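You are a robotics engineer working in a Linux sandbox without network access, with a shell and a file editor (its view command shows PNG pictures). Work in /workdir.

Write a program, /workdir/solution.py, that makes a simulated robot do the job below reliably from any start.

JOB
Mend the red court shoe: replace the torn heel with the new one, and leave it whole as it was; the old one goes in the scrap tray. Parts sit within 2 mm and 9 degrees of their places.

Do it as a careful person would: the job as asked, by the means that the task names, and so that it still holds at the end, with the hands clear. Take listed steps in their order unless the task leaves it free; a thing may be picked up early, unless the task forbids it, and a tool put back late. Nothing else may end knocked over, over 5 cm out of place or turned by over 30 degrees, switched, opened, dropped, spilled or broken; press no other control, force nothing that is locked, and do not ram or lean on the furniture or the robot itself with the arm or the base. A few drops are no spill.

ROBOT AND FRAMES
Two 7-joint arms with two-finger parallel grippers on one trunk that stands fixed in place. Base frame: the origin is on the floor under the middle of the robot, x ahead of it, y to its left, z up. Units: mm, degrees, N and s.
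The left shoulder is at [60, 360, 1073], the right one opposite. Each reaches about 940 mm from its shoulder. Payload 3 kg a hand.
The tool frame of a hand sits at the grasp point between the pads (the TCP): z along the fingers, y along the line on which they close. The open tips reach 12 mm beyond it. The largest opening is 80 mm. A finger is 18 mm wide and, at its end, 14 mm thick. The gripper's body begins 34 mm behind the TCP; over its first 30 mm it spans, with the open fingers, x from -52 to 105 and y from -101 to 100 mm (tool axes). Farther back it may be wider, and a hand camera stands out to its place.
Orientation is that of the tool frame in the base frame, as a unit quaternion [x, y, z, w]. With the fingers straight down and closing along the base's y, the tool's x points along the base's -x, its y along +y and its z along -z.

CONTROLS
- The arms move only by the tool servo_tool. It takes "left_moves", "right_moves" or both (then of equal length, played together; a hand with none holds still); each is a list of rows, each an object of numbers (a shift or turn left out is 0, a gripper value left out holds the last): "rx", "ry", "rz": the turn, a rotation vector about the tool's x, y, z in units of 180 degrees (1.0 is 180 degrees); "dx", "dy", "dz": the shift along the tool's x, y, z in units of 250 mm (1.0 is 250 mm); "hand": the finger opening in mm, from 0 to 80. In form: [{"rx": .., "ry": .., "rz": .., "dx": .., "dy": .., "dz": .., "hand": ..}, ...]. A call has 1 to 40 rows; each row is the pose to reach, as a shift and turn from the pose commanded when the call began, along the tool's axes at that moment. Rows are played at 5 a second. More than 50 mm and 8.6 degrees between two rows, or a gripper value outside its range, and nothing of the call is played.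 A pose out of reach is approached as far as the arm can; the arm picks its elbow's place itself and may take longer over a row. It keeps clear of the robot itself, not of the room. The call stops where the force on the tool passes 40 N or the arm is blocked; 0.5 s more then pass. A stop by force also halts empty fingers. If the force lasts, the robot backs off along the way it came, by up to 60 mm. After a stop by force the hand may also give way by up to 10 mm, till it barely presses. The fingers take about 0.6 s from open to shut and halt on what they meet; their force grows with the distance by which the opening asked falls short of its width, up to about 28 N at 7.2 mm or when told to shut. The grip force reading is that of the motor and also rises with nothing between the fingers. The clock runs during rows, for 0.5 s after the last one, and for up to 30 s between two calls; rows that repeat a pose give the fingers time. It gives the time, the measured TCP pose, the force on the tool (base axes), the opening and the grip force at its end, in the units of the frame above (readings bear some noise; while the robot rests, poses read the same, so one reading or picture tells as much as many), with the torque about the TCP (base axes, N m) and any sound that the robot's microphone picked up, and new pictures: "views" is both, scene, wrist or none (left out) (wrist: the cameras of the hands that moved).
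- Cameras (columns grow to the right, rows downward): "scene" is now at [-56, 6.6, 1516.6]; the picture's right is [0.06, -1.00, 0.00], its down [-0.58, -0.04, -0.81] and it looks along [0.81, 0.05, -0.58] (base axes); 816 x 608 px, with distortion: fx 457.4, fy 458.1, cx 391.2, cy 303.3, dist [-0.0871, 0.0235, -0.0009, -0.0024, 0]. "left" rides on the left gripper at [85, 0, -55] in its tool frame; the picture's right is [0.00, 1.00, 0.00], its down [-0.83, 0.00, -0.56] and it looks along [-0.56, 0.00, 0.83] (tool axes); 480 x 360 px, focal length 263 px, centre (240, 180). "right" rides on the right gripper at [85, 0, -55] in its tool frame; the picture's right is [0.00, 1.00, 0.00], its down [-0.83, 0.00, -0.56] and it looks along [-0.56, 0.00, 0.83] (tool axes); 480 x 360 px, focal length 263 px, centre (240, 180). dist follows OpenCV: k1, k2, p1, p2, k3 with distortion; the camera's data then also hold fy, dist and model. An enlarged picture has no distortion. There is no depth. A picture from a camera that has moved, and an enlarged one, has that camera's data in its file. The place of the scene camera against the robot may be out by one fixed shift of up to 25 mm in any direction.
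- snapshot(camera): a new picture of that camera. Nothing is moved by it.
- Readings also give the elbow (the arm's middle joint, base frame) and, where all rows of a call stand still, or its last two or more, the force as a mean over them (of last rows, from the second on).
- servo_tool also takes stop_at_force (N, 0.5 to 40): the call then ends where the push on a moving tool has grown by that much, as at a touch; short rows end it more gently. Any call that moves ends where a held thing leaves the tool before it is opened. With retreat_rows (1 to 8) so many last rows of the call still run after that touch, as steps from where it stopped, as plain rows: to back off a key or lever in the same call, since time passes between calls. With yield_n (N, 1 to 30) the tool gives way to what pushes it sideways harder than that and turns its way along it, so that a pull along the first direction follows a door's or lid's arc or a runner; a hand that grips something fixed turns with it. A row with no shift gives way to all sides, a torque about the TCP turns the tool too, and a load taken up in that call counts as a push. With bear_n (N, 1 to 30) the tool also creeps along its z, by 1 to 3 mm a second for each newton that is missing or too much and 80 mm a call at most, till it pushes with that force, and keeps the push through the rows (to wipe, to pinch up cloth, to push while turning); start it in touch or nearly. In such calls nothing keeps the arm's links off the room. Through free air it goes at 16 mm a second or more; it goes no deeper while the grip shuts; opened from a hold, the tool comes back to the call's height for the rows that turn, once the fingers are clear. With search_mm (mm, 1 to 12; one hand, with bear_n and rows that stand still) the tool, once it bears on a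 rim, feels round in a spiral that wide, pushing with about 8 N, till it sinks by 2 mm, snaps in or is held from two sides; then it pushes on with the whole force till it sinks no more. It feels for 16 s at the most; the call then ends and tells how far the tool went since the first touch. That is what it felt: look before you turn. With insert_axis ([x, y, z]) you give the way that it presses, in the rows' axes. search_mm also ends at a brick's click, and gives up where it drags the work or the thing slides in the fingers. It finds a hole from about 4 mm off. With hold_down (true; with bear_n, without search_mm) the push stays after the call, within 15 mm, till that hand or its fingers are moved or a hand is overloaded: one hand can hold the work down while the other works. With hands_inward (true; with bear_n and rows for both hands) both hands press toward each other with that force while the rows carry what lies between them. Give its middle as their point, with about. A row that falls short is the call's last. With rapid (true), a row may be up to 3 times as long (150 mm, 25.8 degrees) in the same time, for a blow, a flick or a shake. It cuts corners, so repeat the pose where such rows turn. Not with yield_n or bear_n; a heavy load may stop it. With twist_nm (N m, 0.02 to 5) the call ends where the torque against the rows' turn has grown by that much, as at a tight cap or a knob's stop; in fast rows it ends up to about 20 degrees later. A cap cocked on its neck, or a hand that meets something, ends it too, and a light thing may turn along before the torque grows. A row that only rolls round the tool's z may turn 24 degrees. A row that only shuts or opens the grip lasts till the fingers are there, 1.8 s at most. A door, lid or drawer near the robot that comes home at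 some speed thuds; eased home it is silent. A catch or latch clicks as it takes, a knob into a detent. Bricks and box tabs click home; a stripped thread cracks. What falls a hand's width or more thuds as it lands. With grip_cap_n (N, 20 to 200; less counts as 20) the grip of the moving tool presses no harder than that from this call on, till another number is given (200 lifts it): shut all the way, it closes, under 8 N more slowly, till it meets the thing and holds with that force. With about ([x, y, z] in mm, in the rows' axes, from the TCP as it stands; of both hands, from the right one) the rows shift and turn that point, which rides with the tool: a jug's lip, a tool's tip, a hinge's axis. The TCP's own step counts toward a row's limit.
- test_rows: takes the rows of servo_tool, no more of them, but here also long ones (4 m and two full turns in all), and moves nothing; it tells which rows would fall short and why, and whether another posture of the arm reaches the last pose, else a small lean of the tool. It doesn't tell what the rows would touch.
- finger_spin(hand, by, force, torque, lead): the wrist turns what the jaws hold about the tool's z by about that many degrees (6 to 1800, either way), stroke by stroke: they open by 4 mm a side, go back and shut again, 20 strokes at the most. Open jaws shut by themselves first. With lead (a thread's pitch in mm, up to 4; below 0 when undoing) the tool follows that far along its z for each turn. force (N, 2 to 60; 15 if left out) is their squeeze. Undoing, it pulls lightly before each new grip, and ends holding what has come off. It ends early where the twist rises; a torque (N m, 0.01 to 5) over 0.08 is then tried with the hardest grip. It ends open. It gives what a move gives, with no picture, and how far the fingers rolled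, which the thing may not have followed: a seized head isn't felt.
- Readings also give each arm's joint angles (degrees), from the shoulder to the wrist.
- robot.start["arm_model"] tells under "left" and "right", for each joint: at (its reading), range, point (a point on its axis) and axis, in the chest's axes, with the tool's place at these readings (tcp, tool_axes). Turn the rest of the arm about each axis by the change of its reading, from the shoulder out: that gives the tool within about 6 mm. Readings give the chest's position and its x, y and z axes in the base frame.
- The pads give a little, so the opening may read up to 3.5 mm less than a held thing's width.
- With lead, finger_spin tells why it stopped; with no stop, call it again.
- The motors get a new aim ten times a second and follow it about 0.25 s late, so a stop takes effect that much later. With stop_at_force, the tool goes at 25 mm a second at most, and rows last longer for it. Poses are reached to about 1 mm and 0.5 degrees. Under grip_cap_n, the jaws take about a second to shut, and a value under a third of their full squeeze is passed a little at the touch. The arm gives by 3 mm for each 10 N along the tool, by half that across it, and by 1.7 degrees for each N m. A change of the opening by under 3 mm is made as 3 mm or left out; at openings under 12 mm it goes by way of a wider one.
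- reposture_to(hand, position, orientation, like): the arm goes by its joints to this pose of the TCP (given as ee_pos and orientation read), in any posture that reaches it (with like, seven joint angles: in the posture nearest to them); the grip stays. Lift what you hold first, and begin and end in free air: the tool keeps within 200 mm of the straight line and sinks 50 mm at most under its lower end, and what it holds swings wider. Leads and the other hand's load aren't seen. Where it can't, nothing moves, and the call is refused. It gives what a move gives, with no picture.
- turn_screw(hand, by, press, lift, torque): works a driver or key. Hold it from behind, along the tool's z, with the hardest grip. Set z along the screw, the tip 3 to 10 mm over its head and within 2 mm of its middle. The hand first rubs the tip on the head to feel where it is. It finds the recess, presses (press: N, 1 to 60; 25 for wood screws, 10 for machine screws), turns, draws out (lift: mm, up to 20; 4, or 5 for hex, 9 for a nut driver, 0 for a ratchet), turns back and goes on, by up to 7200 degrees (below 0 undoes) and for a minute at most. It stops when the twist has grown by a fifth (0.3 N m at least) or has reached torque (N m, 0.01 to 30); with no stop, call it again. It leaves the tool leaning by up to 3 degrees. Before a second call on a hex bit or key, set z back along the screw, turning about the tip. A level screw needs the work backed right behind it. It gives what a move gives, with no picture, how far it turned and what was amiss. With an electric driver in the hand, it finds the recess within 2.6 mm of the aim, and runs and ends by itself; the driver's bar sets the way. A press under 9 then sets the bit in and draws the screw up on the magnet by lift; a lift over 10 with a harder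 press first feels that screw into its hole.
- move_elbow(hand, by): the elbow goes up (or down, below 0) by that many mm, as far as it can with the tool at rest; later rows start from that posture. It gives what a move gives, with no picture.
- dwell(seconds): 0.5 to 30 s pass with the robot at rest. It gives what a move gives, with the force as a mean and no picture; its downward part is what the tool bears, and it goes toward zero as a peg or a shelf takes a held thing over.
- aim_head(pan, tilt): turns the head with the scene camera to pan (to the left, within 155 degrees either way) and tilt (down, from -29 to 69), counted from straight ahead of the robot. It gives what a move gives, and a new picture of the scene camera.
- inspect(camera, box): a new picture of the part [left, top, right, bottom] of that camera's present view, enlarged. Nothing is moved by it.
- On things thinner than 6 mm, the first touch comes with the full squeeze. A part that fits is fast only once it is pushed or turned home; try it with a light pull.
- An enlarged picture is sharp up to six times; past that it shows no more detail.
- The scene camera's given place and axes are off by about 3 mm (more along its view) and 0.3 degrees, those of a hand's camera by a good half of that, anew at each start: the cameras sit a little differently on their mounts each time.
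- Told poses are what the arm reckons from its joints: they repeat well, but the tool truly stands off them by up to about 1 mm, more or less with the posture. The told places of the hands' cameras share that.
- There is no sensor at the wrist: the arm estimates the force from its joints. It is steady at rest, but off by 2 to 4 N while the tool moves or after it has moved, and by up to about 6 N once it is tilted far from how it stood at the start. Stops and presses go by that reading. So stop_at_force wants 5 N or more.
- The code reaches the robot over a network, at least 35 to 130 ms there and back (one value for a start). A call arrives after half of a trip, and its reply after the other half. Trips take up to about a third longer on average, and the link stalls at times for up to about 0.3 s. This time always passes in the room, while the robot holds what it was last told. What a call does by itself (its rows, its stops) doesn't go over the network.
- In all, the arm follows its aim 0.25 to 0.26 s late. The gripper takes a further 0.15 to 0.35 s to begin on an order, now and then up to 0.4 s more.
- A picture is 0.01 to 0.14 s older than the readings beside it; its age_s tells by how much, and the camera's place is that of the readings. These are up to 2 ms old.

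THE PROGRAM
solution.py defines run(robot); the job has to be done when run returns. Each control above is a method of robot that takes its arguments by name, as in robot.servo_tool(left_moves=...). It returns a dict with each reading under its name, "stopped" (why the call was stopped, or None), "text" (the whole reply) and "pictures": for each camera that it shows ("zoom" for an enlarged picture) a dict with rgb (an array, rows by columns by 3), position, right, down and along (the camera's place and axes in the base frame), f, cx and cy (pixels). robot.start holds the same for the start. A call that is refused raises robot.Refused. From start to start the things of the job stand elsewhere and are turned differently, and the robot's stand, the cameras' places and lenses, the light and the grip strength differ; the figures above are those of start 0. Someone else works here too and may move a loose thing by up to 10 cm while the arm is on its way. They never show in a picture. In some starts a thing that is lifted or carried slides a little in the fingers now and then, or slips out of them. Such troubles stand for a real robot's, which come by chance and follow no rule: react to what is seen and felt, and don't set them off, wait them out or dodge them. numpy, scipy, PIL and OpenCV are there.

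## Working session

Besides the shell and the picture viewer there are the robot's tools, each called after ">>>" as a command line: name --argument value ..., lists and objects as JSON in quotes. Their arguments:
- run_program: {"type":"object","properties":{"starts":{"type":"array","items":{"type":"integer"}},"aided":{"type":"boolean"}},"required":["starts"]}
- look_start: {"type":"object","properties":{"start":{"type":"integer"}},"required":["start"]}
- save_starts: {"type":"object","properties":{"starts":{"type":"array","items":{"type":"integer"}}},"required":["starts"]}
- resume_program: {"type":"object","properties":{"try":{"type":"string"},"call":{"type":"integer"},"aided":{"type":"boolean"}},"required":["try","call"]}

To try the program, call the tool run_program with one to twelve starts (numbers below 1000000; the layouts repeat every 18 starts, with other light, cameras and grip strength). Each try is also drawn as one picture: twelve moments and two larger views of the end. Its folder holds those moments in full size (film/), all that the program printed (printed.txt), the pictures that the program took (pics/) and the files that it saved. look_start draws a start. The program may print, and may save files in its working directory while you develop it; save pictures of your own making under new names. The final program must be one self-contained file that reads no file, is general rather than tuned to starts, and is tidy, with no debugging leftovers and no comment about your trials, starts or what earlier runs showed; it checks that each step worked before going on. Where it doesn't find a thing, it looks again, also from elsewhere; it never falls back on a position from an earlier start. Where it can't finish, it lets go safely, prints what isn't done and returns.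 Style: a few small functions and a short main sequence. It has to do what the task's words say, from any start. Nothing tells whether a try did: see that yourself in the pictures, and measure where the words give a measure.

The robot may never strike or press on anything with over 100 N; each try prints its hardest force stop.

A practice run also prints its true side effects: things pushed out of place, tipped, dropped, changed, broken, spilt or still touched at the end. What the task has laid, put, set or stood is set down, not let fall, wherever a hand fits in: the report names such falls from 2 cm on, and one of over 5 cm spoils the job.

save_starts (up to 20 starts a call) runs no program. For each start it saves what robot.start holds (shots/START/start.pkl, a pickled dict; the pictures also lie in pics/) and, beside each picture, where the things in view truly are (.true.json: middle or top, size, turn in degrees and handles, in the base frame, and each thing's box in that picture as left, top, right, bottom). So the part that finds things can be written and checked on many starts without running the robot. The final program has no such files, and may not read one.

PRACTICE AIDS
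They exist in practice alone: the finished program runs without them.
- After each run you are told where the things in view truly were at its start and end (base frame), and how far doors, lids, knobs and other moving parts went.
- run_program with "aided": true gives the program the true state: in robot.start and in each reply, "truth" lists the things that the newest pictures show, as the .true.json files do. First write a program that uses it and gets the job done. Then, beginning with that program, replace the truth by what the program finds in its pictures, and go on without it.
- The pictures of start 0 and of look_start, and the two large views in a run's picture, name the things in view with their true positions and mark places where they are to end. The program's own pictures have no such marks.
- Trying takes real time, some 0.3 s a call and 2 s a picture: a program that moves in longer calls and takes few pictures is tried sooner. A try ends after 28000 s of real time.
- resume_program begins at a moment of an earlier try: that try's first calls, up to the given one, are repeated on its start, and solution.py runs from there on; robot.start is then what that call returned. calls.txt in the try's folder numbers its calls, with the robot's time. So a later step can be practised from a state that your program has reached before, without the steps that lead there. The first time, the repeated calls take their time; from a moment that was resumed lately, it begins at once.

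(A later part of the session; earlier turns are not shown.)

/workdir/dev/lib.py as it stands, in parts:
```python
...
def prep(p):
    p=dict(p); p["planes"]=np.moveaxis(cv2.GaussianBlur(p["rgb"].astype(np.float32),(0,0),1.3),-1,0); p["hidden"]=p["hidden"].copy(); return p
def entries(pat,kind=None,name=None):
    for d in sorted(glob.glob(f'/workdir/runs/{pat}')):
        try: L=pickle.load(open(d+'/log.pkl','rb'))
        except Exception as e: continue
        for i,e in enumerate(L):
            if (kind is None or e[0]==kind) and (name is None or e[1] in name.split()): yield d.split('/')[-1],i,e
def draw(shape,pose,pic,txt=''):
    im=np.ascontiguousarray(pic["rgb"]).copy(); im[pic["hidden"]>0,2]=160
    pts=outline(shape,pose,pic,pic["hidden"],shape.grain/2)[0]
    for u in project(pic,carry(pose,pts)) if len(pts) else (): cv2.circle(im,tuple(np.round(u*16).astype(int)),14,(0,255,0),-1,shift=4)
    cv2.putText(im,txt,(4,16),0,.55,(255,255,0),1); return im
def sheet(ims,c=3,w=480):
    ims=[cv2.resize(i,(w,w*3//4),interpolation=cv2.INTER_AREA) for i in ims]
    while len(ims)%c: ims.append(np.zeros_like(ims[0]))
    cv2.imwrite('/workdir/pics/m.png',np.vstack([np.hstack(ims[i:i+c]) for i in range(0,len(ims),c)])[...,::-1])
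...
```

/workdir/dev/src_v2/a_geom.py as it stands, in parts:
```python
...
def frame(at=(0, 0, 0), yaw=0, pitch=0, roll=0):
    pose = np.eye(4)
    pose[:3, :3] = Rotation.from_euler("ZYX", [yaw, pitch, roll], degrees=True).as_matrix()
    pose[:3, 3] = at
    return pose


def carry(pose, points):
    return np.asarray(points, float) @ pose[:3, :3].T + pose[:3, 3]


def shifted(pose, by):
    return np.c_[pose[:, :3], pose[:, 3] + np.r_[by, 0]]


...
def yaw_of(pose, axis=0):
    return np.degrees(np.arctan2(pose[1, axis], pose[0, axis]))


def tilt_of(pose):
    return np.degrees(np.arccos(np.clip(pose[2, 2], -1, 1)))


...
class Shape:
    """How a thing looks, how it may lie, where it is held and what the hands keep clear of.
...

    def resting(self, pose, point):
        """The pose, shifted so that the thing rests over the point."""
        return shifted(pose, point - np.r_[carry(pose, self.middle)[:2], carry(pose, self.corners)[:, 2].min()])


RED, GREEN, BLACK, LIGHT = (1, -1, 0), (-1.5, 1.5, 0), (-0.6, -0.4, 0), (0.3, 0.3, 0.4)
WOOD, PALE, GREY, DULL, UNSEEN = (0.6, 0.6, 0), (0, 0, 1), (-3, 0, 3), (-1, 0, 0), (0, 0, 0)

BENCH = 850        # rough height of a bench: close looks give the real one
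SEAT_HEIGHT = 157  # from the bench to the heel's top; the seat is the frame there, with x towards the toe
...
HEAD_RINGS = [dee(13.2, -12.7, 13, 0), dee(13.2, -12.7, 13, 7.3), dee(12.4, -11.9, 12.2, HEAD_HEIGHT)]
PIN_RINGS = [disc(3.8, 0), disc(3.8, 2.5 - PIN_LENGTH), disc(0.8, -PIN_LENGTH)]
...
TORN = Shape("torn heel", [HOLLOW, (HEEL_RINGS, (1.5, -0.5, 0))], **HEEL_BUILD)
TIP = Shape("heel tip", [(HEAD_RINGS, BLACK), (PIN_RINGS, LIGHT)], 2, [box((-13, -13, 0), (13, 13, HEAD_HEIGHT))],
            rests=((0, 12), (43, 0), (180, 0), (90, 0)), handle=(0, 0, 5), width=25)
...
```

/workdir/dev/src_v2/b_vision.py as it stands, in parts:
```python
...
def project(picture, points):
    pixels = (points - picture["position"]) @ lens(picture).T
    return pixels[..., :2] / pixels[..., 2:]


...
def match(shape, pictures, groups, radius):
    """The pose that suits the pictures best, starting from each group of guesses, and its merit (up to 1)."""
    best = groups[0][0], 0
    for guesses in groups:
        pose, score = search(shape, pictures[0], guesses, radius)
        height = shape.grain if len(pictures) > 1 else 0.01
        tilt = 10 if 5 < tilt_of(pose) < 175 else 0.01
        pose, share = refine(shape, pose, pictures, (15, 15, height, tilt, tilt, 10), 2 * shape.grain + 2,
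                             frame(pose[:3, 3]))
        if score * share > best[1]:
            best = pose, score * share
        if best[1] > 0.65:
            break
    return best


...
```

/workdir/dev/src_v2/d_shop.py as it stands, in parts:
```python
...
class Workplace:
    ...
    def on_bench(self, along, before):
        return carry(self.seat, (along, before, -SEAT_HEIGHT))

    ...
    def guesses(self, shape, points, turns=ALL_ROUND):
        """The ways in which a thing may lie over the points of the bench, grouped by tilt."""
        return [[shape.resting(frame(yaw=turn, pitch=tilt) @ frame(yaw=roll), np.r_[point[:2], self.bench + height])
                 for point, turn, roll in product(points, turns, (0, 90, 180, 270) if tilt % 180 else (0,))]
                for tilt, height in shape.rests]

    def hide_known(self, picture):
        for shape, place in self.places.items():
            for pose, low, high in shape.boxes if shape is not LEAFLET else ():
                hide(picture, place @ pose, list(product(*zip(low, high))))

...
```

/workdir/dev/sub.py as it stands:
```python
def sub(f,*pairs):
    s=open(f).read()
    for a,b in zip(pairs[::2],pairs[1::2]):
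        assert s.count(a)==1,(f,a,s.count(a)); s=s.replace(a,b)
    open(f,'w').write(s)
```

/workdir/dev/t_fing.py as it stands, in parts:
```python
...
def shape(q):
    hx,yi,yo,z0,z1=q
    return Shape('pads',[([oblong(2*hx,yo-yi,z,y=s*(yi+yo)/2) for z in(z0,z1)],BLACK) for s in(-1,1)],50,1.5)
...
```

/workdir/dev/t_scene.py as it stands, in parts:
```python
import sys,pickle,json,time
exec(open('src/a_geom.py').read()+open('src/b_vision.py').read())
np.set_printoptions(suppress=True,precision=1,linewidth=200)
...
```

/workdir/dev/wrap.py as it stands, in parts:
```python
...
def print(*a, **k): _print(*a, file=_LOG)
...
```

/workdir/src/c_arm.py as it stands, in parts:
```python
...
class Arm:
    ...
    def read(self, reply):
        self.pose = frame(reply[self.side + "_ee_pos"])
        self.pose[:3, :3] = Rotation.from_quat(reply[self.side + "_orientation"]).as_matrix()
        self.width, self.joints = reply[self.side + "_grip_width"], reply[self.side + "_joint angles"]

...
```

View /workdir/pics/m.png

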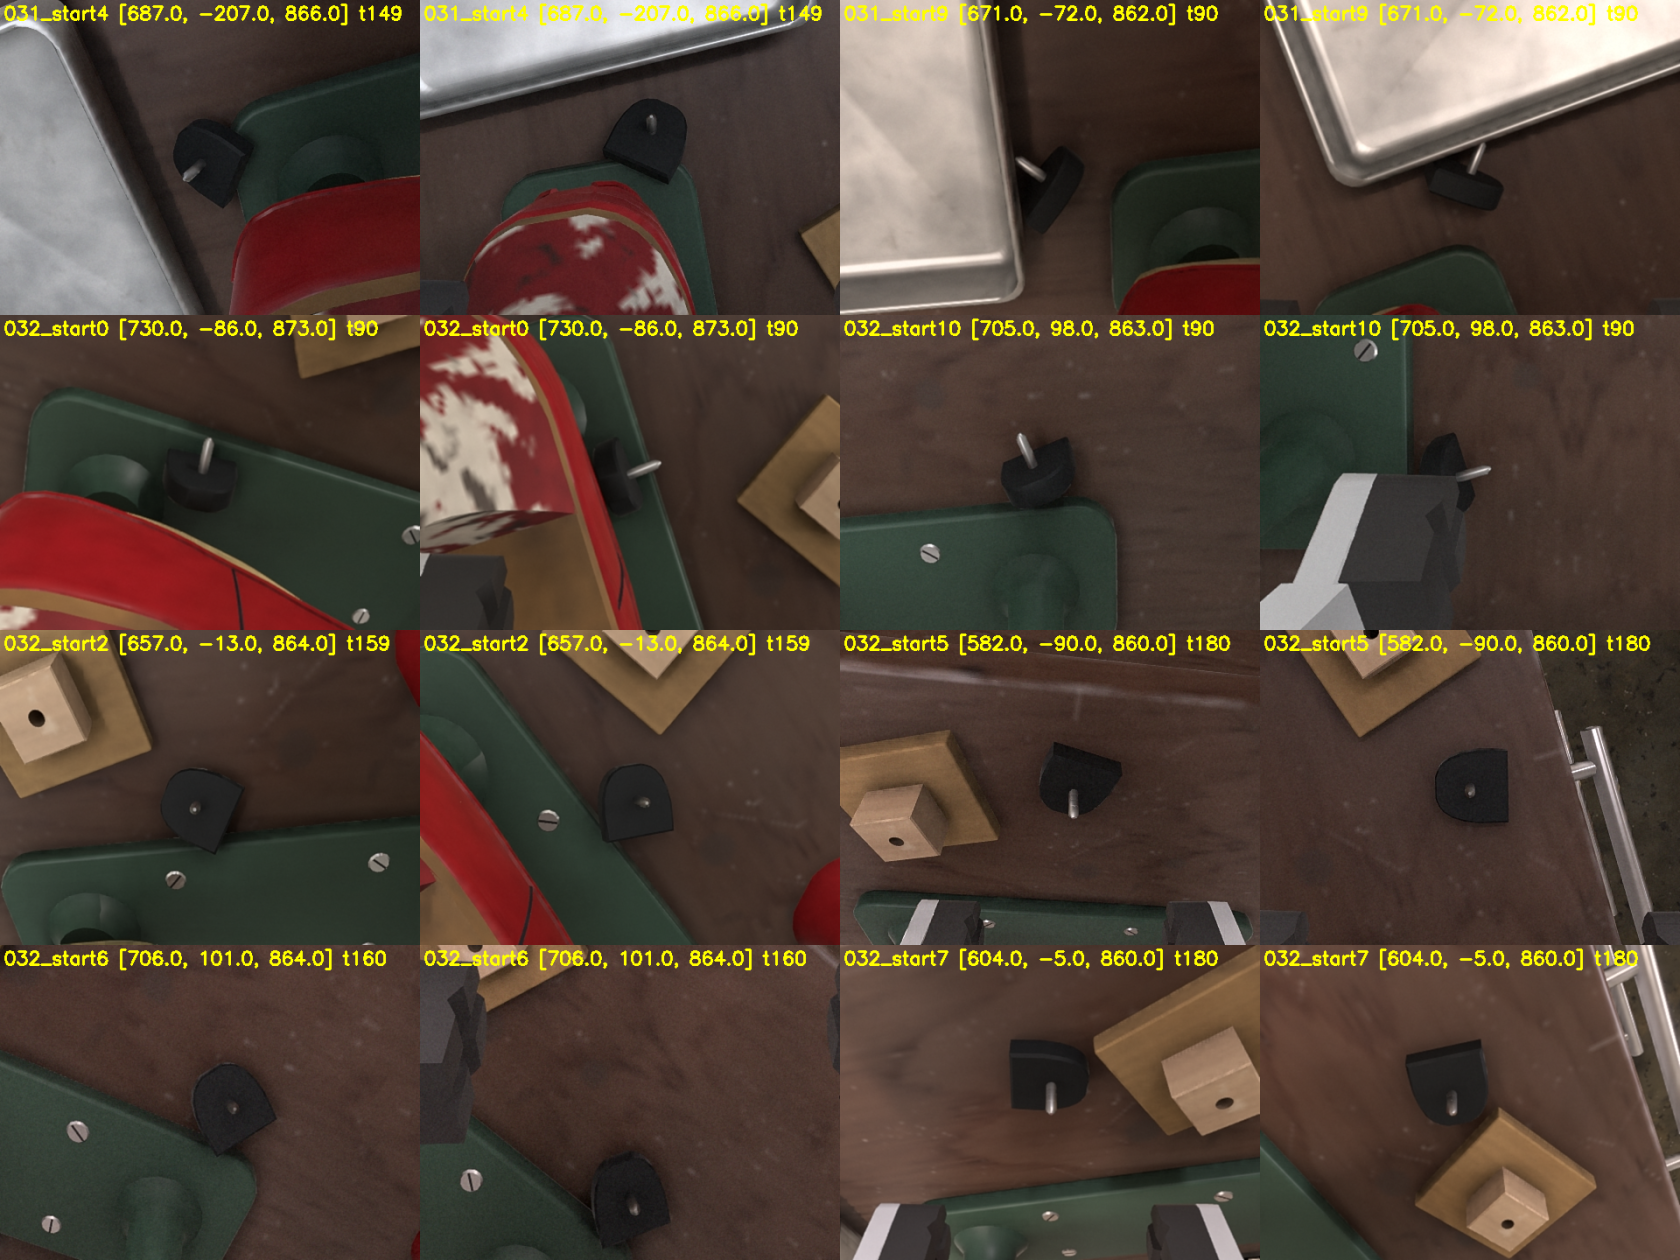

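```bash
cd /workdir; nproc; python3 - <<'E'
exec(open('dev/sub.py').read())
sub('src/b_vision.py','tilt = 10 if 5 < tilt_of(pose) < 175 else 0.01','tilt = 10 if tilt_of(pose) > 5 else 0.01')
sub('src/d_shop.py','''grouped by tilt."""
        return [[shape.resting(frame(yaw=turn, pitch=tilt) @ frame(yaw=roll), np.r_[point[:2], self.bench + height])
                 for point, turn, roll in product(points, turns, (0, 90, 180, 270) if tilt % 180 else (0,))]
                for tilt, height in shape.rests]''','''grouped by the side it rests on."""
        return [[shape.resting(frame(yaw=turn, pitch=tilt) @ frame(yaw=roll), np.r_[point[:2], self.bench + height])
                 for point, turn in product(points, turns)]
                for tilt, height in shape.rests for roll in ((0, 90, 180, 270) if tilt % 180 else (0,))]''')
E
cat > dev/t_tip.py <<'E'
exec(open('dev/lib.py').read())
from multiprocessing import Pool
cv2.setNumThreads(1)
class W(Workplace):
    def __init__(s,places): s.places={globals()[k]:v for k,v in places.items()}
C=[(r,e[2],e[5],e[-1]['small heel tip']) for r,i,e in entries('03[12]_*','close')]
for pat in '028_start37','028_start50':
    for r,i,e in list(entries(pat,'match','TIP'))[:7]:
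        o=e[-1]['small heel tip']
        if len(e[2])==2 and o['tilt']>20 and norm(carry(e[3][0][0],TIP.middle)-o['centre'])<25: C.append((r,e[2],{'STAND':frame((0,0,1007.5))},o))
def one(a):
    (r,P,pl,o),tint=a; TIP.layers[0]=(HEAD_RINGS,tint); w=W(pl); P=[prep(p) for p in P]; c=np.array(o['centre'])
    t=time.time(); p,m=match(TIP,P,w.guesses(TIP,[c+(4,-3,0)],range(0,360,10)),30); t=time.time()-t
    return r,m,norm(carry(p,TIP.middle)-c),tilt_of(p)-o['tilt'],(yaw_of(p)-o['yaw']+180)%360-180,t,draw(TIP,p,P[1],f"{r} {m:.2f}")
if __name__=='__main__':
  for tint in eval(sys.argv[1]):
    with Pool(4) as pool: R=pool.map(one,[(c,tint) for c in C])
    print(tint,'mean merit',np.mean([x[1] for x in R]).round(2),'t',np.mean([x[5] for x in R]).round(1)); print(' | '.join(f"{x[0][9:]}: {x[1]:.2f} {x[2]:.0f} {x[3]:.0f} {x[4]:.0f}" for x in R))
  sheet([x[-1] for x in R][:24],6,300)
E
python3 dev/t_tip.py '[(-0.6,-0.4,0),(-1,0,0),(-1.5,-0.5,1),(-1.2,-1,1)]'
```

```text
2
(-0.6, -0.4, 0) mean merit 0.4 t 1.4
4: 0.44 11 -89 -3 | 4: 0.71 12 -116 1 | 9: 0.20 11 -12 -55 | 9: 0.40 0 0 -1 | 0: 0.20 21 2 -26 | 0: 0.23 16 -45 3 | 10: 0.31 3 3 145 | 10: 0.35 1 2 -88 | 2: 0.27 9 -103 -1 | 2: 0.41 12 -138 1 | 5: 0.54 2 -1 1 | 5: 0.68 8 -149 -3 | 6: 0.30 9 -126 -3 | 6: 0.30 4 -1 2 | 7: 0.55 12 -178 -0 | 7: 0.57 1 -4 -1 | 37: 0.32 1 2 1 | 37: 0.56 1 2 -1 | 37: 0.51 2 -3 0 | 37: 0.67 8 -20 -10 | 50: 0.24 1 5 49 | 50: 0.33 1 -2 119 | 50: 0.33 1 -1 131 | 50: 0.31 2 -1 119 | 50: 0.30 2 -1 58
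(-1, 0, 0) mean merit 0.45 t 1.4
4: 0.46 11 -89 -3 | 4: 0.70 12 -116 1 | 9: 0.32 1 0 -2 | 9: 0.43 0 0 -1 | 0: 0.19 1 34 -82 | 0: 0.18 16 -27 -30 | 10: 0.31 2 2 137 | 10: 0.48 3 -0 83 | 2: 0.33 9 -104 -2 | 2: 0.43 12 -138 1 | 5: 0.57 2 -1 1 | 5: 0.71 8 -149 -3 | 6: 0.34 9 -135 -6 | 6: 0.32 4 -1 1 | 7: 0.56 12 -178 -0 | 7: 0.62 12 -151 1 | 37: 0.38 1 2 1 | 37: 0.59 1 2 -0 | 37: 0.59 2 -3 0 | 37: 0.70 8 -20 -10 | 50: 0.28 2 4 116 | 50: 0.44 2 -1 -9 | 50: 0.42 2 -1 -6 | 50: 0.42 1 -1 -8 | 50: 0.40 1 -1 -7
(-1.5, -0.5, 1) mean merit 0.53 t 1.3
4: 0.61 13 -118 0 | 4: 0.65 10 -149 3 | 9: 0.39 1 -0 -1 | 9: 0.46 1 -0 -1 | 0: 0.21 21 3 -27 | 0: 0.23 13 -37 87 | 10: 0.41 2 -1 41 | 10: 0.59 2 -0 86 | 2: 0.45 10 -104 -1 | 2: 0.56 12 -138 1 | 5: 0.63 2 -1 1 | 5: 0.66 11 -180 -0 | 6: 0.45 9 -139 -6 | 6: 0.37 4 0 0 | 7: 0.61 2 -1 -0 | 7: 0.68 11 -149 2 | 37: 0.49 1 1 0 | 37: 0.61 1 2 -1 | 37: 0.71 2 -3 0 | 37: 0.74 8 -20 -10 | 50: 0.48 3 1 -1 | 50: 0.59 1 -1 -8 | 50: 0.56 2 -1 -7 | 50: 0.57 1 -1 -7 | 50: 0.55 1 -1 -7
(-1.2, -1, 1) mean merit 0.52 t 1.3
4: 0.62 13 -118 0 | 4: 0.67 10 -149 3 | 9: 0.37 1 0 -1 | 9: 0.45 1 0 -1 | 0: 0.22 11 -4 2 | 0: 0.28 15 -45 4 | 10: 0.38 2 -0 68 | 10: 0.58 2 -0 84 | 2: 0.46 9 -104 -1 | 2: 0.58 12 -138 1 | 5: 0.61 2 -1 1 | 5: 0.67 11 -180 -0 | 6: 0.45 11 -136 -0 | 6: 0.40 11 -123 8 | 7: 0.61 12 -178 -0 | 7: 0.70 11 -150 2 | 37: 0.48 1 2 1 | 37: 0.62 1 2 -1 | 37: 0.69 2 -3 0 | 37: 0.74 8 -21 -10 | 50: 0.38 3 1 -1 | 50: 0.55 1 -1 -8 | 50: 0.51 2 -1 -8 | 50: 0.53 1 -1 -8 | 50: 0.51 1 -1 -7
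```

```bash
cd /workdir; python3 - <<'E'
exec(open('dev/sub.py').read())
sub('src/b_vision.py','''        if score * share > best[1]:
            best = pose, score * share
        if best[1] > 0.65:
            break
''','''        sunk = shape.lowest(guesses[0]) - shape.lowest(pose)
        merit = score * share * np.clip(2 - sunk / 3, 0, 1)
        if merit > best[1]:
            best = pose, merit
''')
sub('src/a_geom.py','''    def resting(self, pose, point):
        """The pose, shifted so that the thing rests over the point."""
        return shifted(pose, point - np.r_[carry(pose, self.middle)[:2], carry(pose, self.corners)[:, 2].min()])
''','''    def lowest(self, pose):
        return carry(pose, self.corners)[:, 2].min()

    def resting(self, pose, point):
        """The pose, shifted so that the thing rests over the point."""
        return shifted(pose, point - np.r_[carry(pose, self.middle)[:2], self.lowest(pose)])
''')
E
python3 dev/t_tip.py '[(-2,-0.5,1.7),(-1.5,-0.5,1)]'
```

```text
(-2, -0.5, 1.7) mean merit 0.54 t 1.5
4: 0.19 13 -118 0 | 4: 0.53 9 -123 3 | 9: 0.42 0 -0 -1 | 9: 0.48 1 -0 -1 | 0: 0.21 7 68 -95 | 0: 0.22 15 -43 4 | 10: 0.44 2 -1 -23 | 10: 0.64 1 -0 84 | 2: 0.32 2 -1 -0 | 2: 0.40 1 1 1 | 5: 0.68 2 -1 0 | 5: 0.74 0 -4 -0 | 6: 0.37 1 -2 2 | 6: 0.43 3 0 0 | 7: 0.66 2 -1 -0 | 7: 0.71 1 -3 -0 | 37: 0.59 1 1 0 | 37: 0.62 1 2 -1 | 37: 0.77 2 -3 -0 | 37: 0.81 2 3 -0 | 50: 0.62 1 -1 88 | 50: 0.64 1 -1 -6 | 50: 0.64 2 -0 -6 | 50: 0.64 1 -0 -6 | 50: 0.64 1 -1 -6
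(-1.5, -0.5, 1) mean merit 0.51 t 1.6
4: 0.27 7 -81 76 | 4: 0.57 9 -123 3 | 9: 0.39 1 -0 -1 | 9: 0.46 1 -0 -1 | 0: 0.21 21 3 -27 | 0: 0.23 13 -37 87 | 10: 0.41 2 -1 41 | 10: 0.59 2 -0 86 | 2: 0.45 10 -104 -1 | 2: 0.36 1 0 1 | 5: 0.63 2 -1 1 | 5: 0.73 0 -4 0 | 6: 0.33 1 -3 2 | 6: 0.35 4 0 0 | 7: 0.61 2 -1 -0 | 7: 0.69 1 -3 -1 | 37: 0.49 1 1 0 | 37: 0.61 1 2 -1 | 37: 0.71 2 -3 0 | 37: 0.80 2 2 -0 | 50: 0.48 3 1 -1 | 50: 0.59 1 -1 -8 | 50: 0.56 2 -1 -7 | 50: 0.57 1 -1 -7 | 50: 0.55 1 -1 -7
```

View /workdir/pics/m.png

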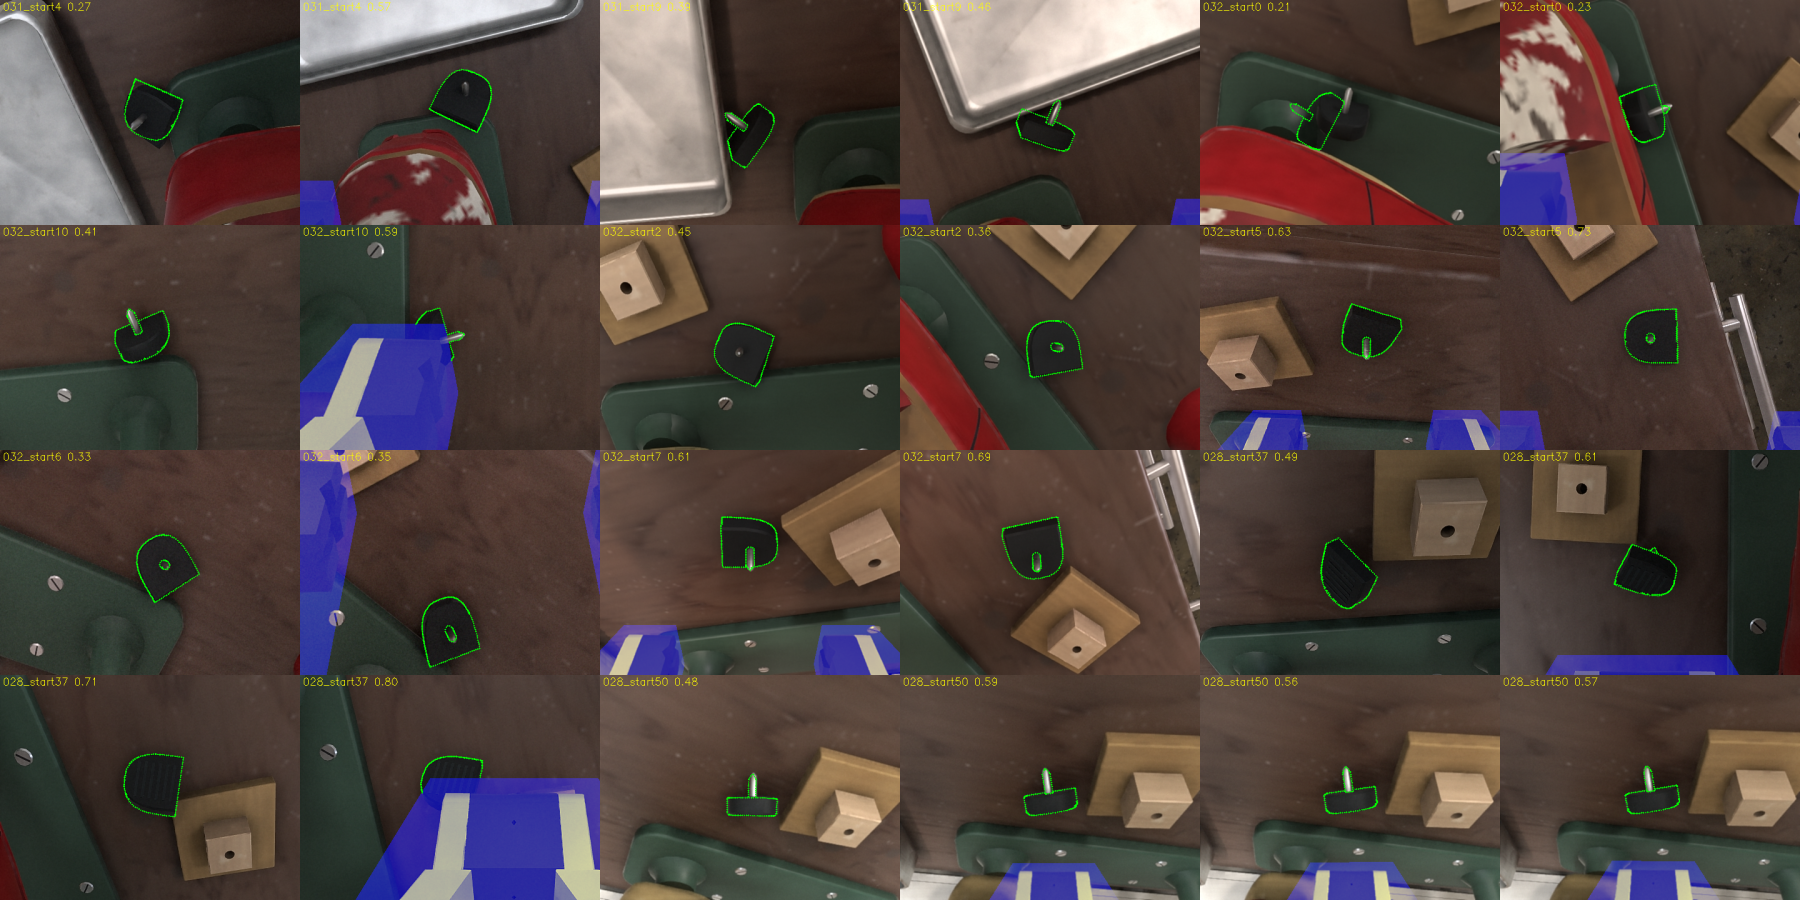

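```bash
cd /workdir; python3 - <<'E'
exec(open('dev/sub.py').read())
sub('src/a_geom.py','TIP = Shape("heel tip", [(HEAD_RINGS, BLACK), (PIN_RINGS, LIGHT)], 2,','TIP = Shape("heel tip", [(HEAD_RINGS, RUBBER), (PIN_RINGS, LIGHT)], 2,',
'WOOD, PALE, GREY, DULL, UNSEEN = (0.6, 0.6, 0), (0, 0, 1), (-3, 0, 3), (-1, 0, 0), (0, 0, 0)\n','WOOD, PALE, GREY, DULL, UNSEEN = (0.6, 0.6, 0), (0, 0, 1), (-3, 0, 3), (-1, 0, 0), (0, 0, 0)\nRUBBER = (-2, -0.5, 1.7)\n')
E
cat > dev/t_tip2.py <<'E'
exec(open('dev/lib.py').read())
from multiprocessing import Pool
cv2.setNumThreads(1)
class W(Workplace):
    def __init__(s,places): s.places={globals()[k]:v for k,v in places.items()}
def parked(a):
    r,e=a; o=e[-1]['small heel tip']; w=W({'STAND':frame((0,0,e[3][0][0][2,3]-24+157))}); was=e[3][0][0]
    p,m=match(TIP,[prep(q) for q in e[2]],[[was]]+w.guesses(TIP,[carry(was,TIP.middle)],range(0,360,10)),30)
    return f"{e[6]:.2f}>{m:.2f} {norm((p-e[5])[:3,3]):.1f} {tilt_of(p):.0f} {(yaw_of(p)-o['yaw']+180)%360-180:.0f}"
def view(a):
    r,e=a; o=e[-1]['small heel tip']; w=W(e[5]); P=prep(e[2][0]); along,size=e[3:5]; w.hide_known(P)
    tiles=[w.on_bench(along+x,55) for x in np.arange(-1,1.1,1 if size<250 else 0.67)*size]
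    t=time.time(); p,m=match(TIP,[P],w.guesses(TIP,tiles),100); t=time.time()-t
    d=norm((carry(p,TIP.middle)-o['centre'])[:2])
    return r,f"{m:.2f}{'*' if d<15 else ' '}",t,draw(TIP,p,P,f"{r} {m:.2f}"),m,d
if __name__=='__main__':
  with Pool(2) as pool:
    if 'p' in sys.argv[1]:
        print(' | '.join(pool.map(parked,[(r,e) for r,i,e in entries('02[5-8]_*','match','TIP') if len(e[2])==2 and e[-1]['small heel tip']['tilt']<5 and abs(e[-1]['small heel tip']['centre'][2]-872)<2])))
    if 'v' in sys.argv[1]:
        R=pool.map(view,[(r,e) for r,i,e in entries('03[12]_*','view')])
        for i in range(0,len(R),8): print(R[i][0],*[x[1] for x in R[i:i+8]],round(np.mean([x[2] for x in R[i:i+8]]),1))
        sheet([x[3] for x in sorted([x for x in R if x[5]>15],key=lambda x:-x[4])[:12]],4,420)
E
time python3 dev/t_tip2.py pv
```

```text
0.59>0.82 0.3 0 0 | 0.56>0.78 0.5 0 0 | 0.67>0.82 0.3 0 1 | 0.76>0.85 0.1 0 1 | 0.49>0.80 0.2 0 1 | 0.68>0.80 0.3 0 0 | 0.70>0.84 0.2 0 -0 | 0.73>0.84 0.2 0 0 | 0.72>0.82 0.1 0 1 | 0.76>0.84 0.2 0 1 | 0.63>0.80 0.3 0 1 | 0.77>0.85 0.2 0 0 | 0.66>0.78 0.3 0 1 | 0.68>0.82 0.3 0 1 | 0.69>0.85 0.4 0 0 | 0.69>0.84 0.2 0 0
031_start4 0.14  0.11  0.16  0.08  0.28  0.18  0.09  0.20  7.8
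031_start9 0.35* 0.42* 0.29* 0.15  0.29  0.17* 0.12  0.19  8.5
032_start0 0.14  0.10  0.16  0.07  0.34  0.16  0.17  0.15  9.2
032_start1 0.15  0.13  0.10  0.08  0.33  0.19  0.20  0.15  9.7
032_start10 0.25* 0.18* 0.25* 0.24* 0.31  0.33* 0.35* 0.15  9.4
032_start11 0.17  0.20  0.16  0.12  0.33  0.18  0.16  0.15  9.7
032_start12 0.13  0.11  0.11  0.12  0.31  0.15  0.08  0.12  9.7
032_start2 0.31* 0.33* 0.31* 0.09  0.40* 0.40* 0.36* 0.20  9.1
032_start3 0.17  0.23  0.15  0.09  0.31  0.18  0.13  0.17  9.0
032_start5 0.73* 0.74* 0.74* 0.11  0.26  0.77* 0.63* 0.14  9.4
032_start6 0.25* 0.23  0.24* 0.25* 0.21  0.36* 0.30* 0.16  8.2
032_start7 0.66* 0.69* 0.71* 0.07  0.35* 0.76* 0.68* 0.16  9.4
real	7m25.159s
user	14m35.922s
sys	0m6.162s
```

View /workdir/pics/m.png

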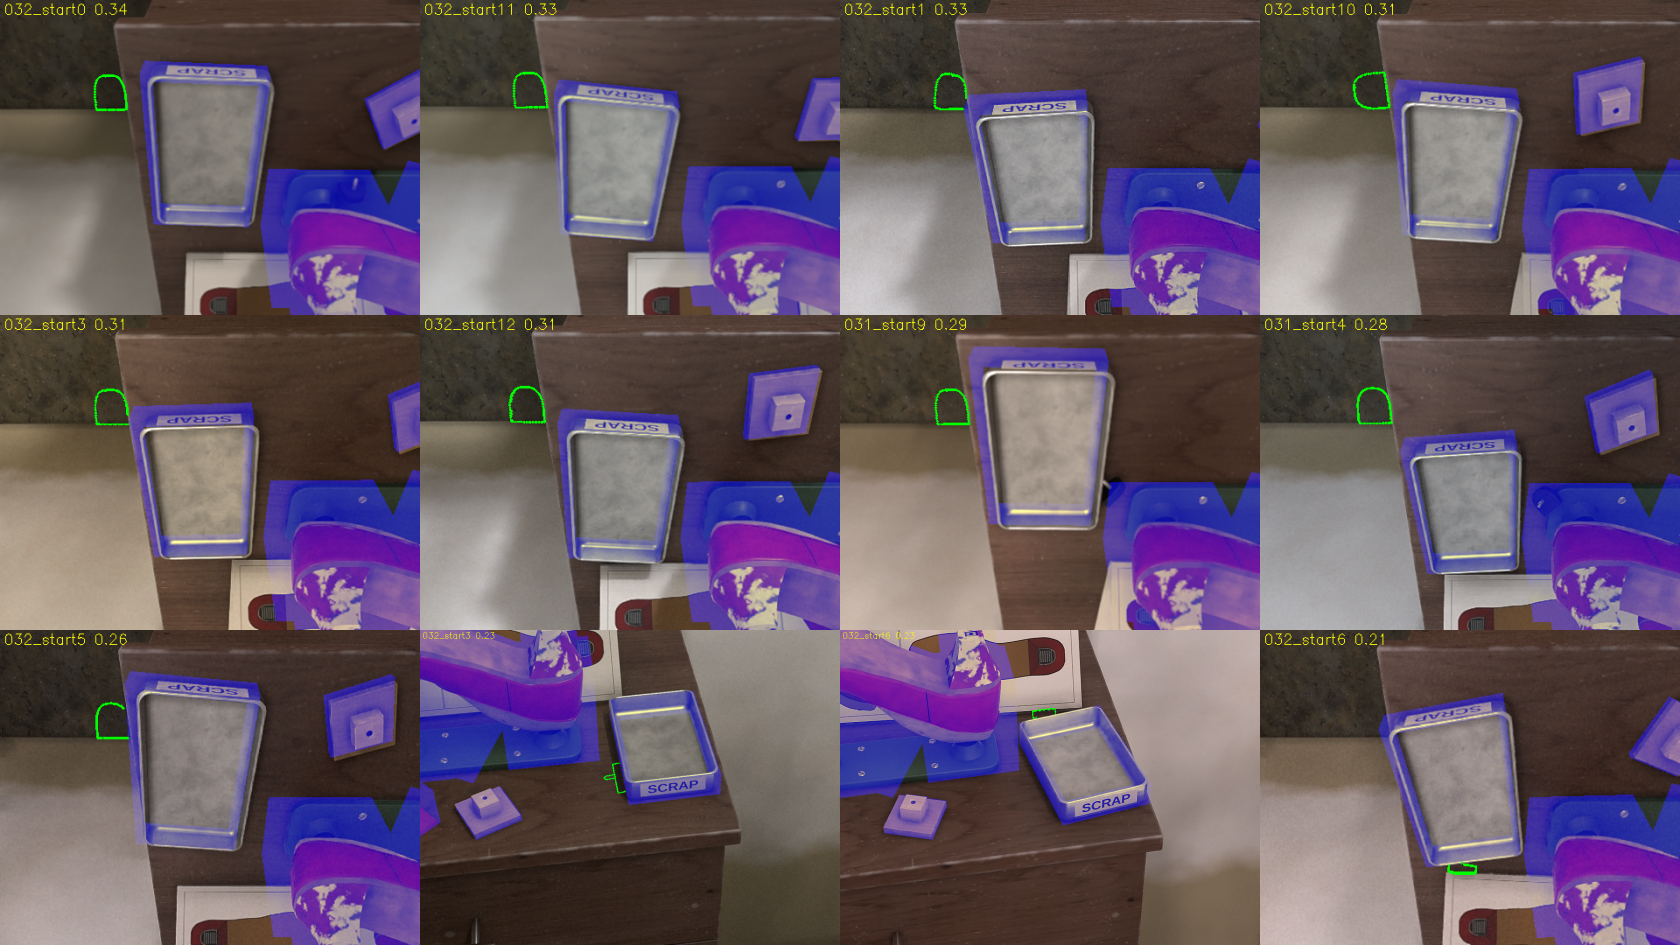

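```bash
cd /workdir; cat > /tmp/t.py <<'E'
exec(open('dev/lib.py').read())
E=[e for r,i,e in entries('032_start6','view')]
ims=[]
for k in 2,5:
    e=E[k]; P=e[2][0]; im=P['rgb'].copy(); seat=e[5]['STAND']
    im=(255*(im/255.)**0.7).astype(np.uint8)
    for x in range(-40,220,20):
        for z in range(-157,20,20):
            u=project(P,carry(seat,[(x,0,z)]))[0]; cv2.circle(im,tuple(u.astype(int)),2,(255,255,0) if x%100==0 or z==-57 else (0,255,255),-1)
    ims.append(cv2.resize(im,(816,608)))
cv2.imwrite('pics/m.png',np.hstack(ims)[...,::-1])
E
python3 /tmp/t.py
```

```text
(no output)
```

View /workdir/pics/m.png

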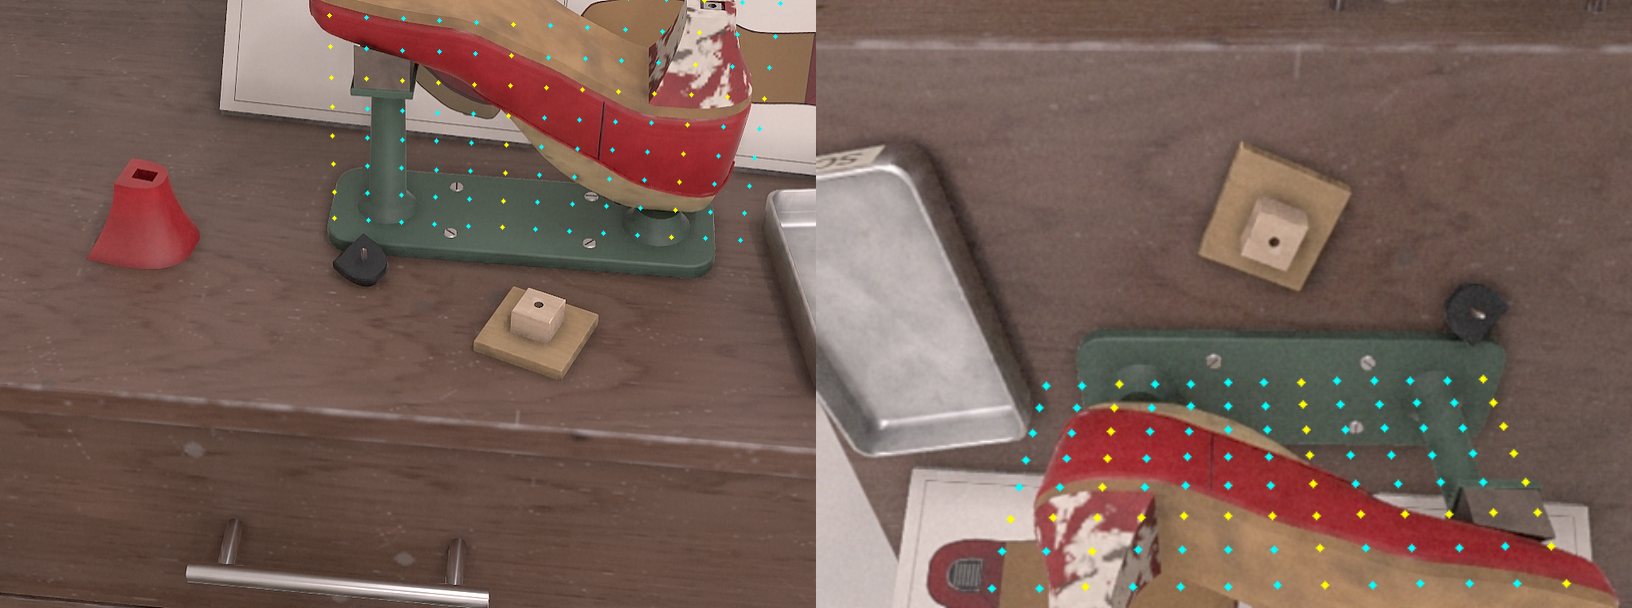

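```bash
cd /workdir; cat > /tmp/t.py <<'E'
exec(open('dev/lib.py').read())
AL={'HEAD':'small heel tip','TIP':'small heel tip','HEEL':'new heel','TORN':'torn heel','BLOCK':'drilled block','TRAY':'scrap tray'}
S={}
for r,i,e in entries('0[23]*','match'):
    if r<'020': continue
    n=e[1]
    if n=='BORE': S.setdefault((n,2,True),[]).append(e[6])
    if n not in AL or AL[n] not in e[-1]: continue
    d=norm((carry(e[5],globals()[n].middle)-e[-1][AL[n]]['centre'])[:2])
    S.setdefault((n,len(e[2]),bool(d<(8 if len(e[2])==2 else 35))),[]).append(e[6])
for k in sorted(S):
    v=np.sort(S[k]); print(k,len(v),(v[:7] if k[2] else v[::-1][:7]).round(2).tolist(),'median',np.median(v).round(2))
E
python3 /tmp/t.py
```

```text
('BLOCK', 1, True) 32 [0.33, 0.33, 0.4, 0.46, 0.47, 0.47, 0.47] median 0.54
('BLOCK', 2, True) 25 [0.51, 0.59, 0.6, 0.62, 0.62, 0.63, 0.63] median 0.66
('BORE', 2, True) 42 [0.65, 0.75, 0.82, 0.84, 0.85, 0.87, 0.87] median 0.88
('HEAD', 2, True) 132 [0.44, 0.45, 0.47, 0.51, 0.51, 0.51, 0.51] median 0.71
('HEEL', 1, False) 8 [0.05, 0.05, 0.05, 0.04, 0.03, 0.03, 0.03] median 0.04
('HEEL', 1, True) 52 [0.42, 0.48, 0.48, 0.5, 0.69, 0.7, 0.7] median 0.76
('HEEL', 2, False) 4 [0.03, 0.02, 0.01, 0.0] median 0.01
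('HEEL', 2, True) 63 [0.24, 0.53, 0.56, 0.58, 0.6, 0.6, 0.63] median 0.77
('TIP', 1, False) 128 [0.38, 0.37, 0.36, 0.35, 0.35, 0.35, 0.34] median 0.14
('TIP', 1, True) 1 [0.39] median 0.39
('TIP', 2, False) 23 [0.33, 0.29, 0.24, 0.23, 0.16, 0.13, 0.12] median 0.08
('TIP', 2, True) 38 [0.25, 0.26, 0.28, 0.29, 0.3, 0.3, 0.32] median 0.58
('TORN', 1, False) 162 [0.18, 0.18, 0.17, 0.16, 0.16, 0.16, 0.15] median 0.08
('TORN', 1, True) 6 [0.1, 0.19, 0.19, 0.19, 0.22, 0.24] median 0.19
('TORN', 2, False) 16 [0.1, 0.09, 0.09, 0.09, 0.08, 0.08, 0.08] median 0.08
('TORN', 2, True) 17 [0.2, 0.2, 0.2, 0.21, 0.32, 0.33, 0.34] median 0.34
('TRAY', 1, False) 8 [0.1, 0.08, 0.07, 0.06, 0.06, 0.05, 0.05] median 0.06
('TRAY', 1, True) 56 [0.16, 0.18, 0.19, 0.21, 0.21, 0.23, 0.23] median 0.4
('TRAY', 2, True) 19 [0.4, 0.46, 0.49, 0.49, 0.49, 0.5, 0.52] median 0.54
```

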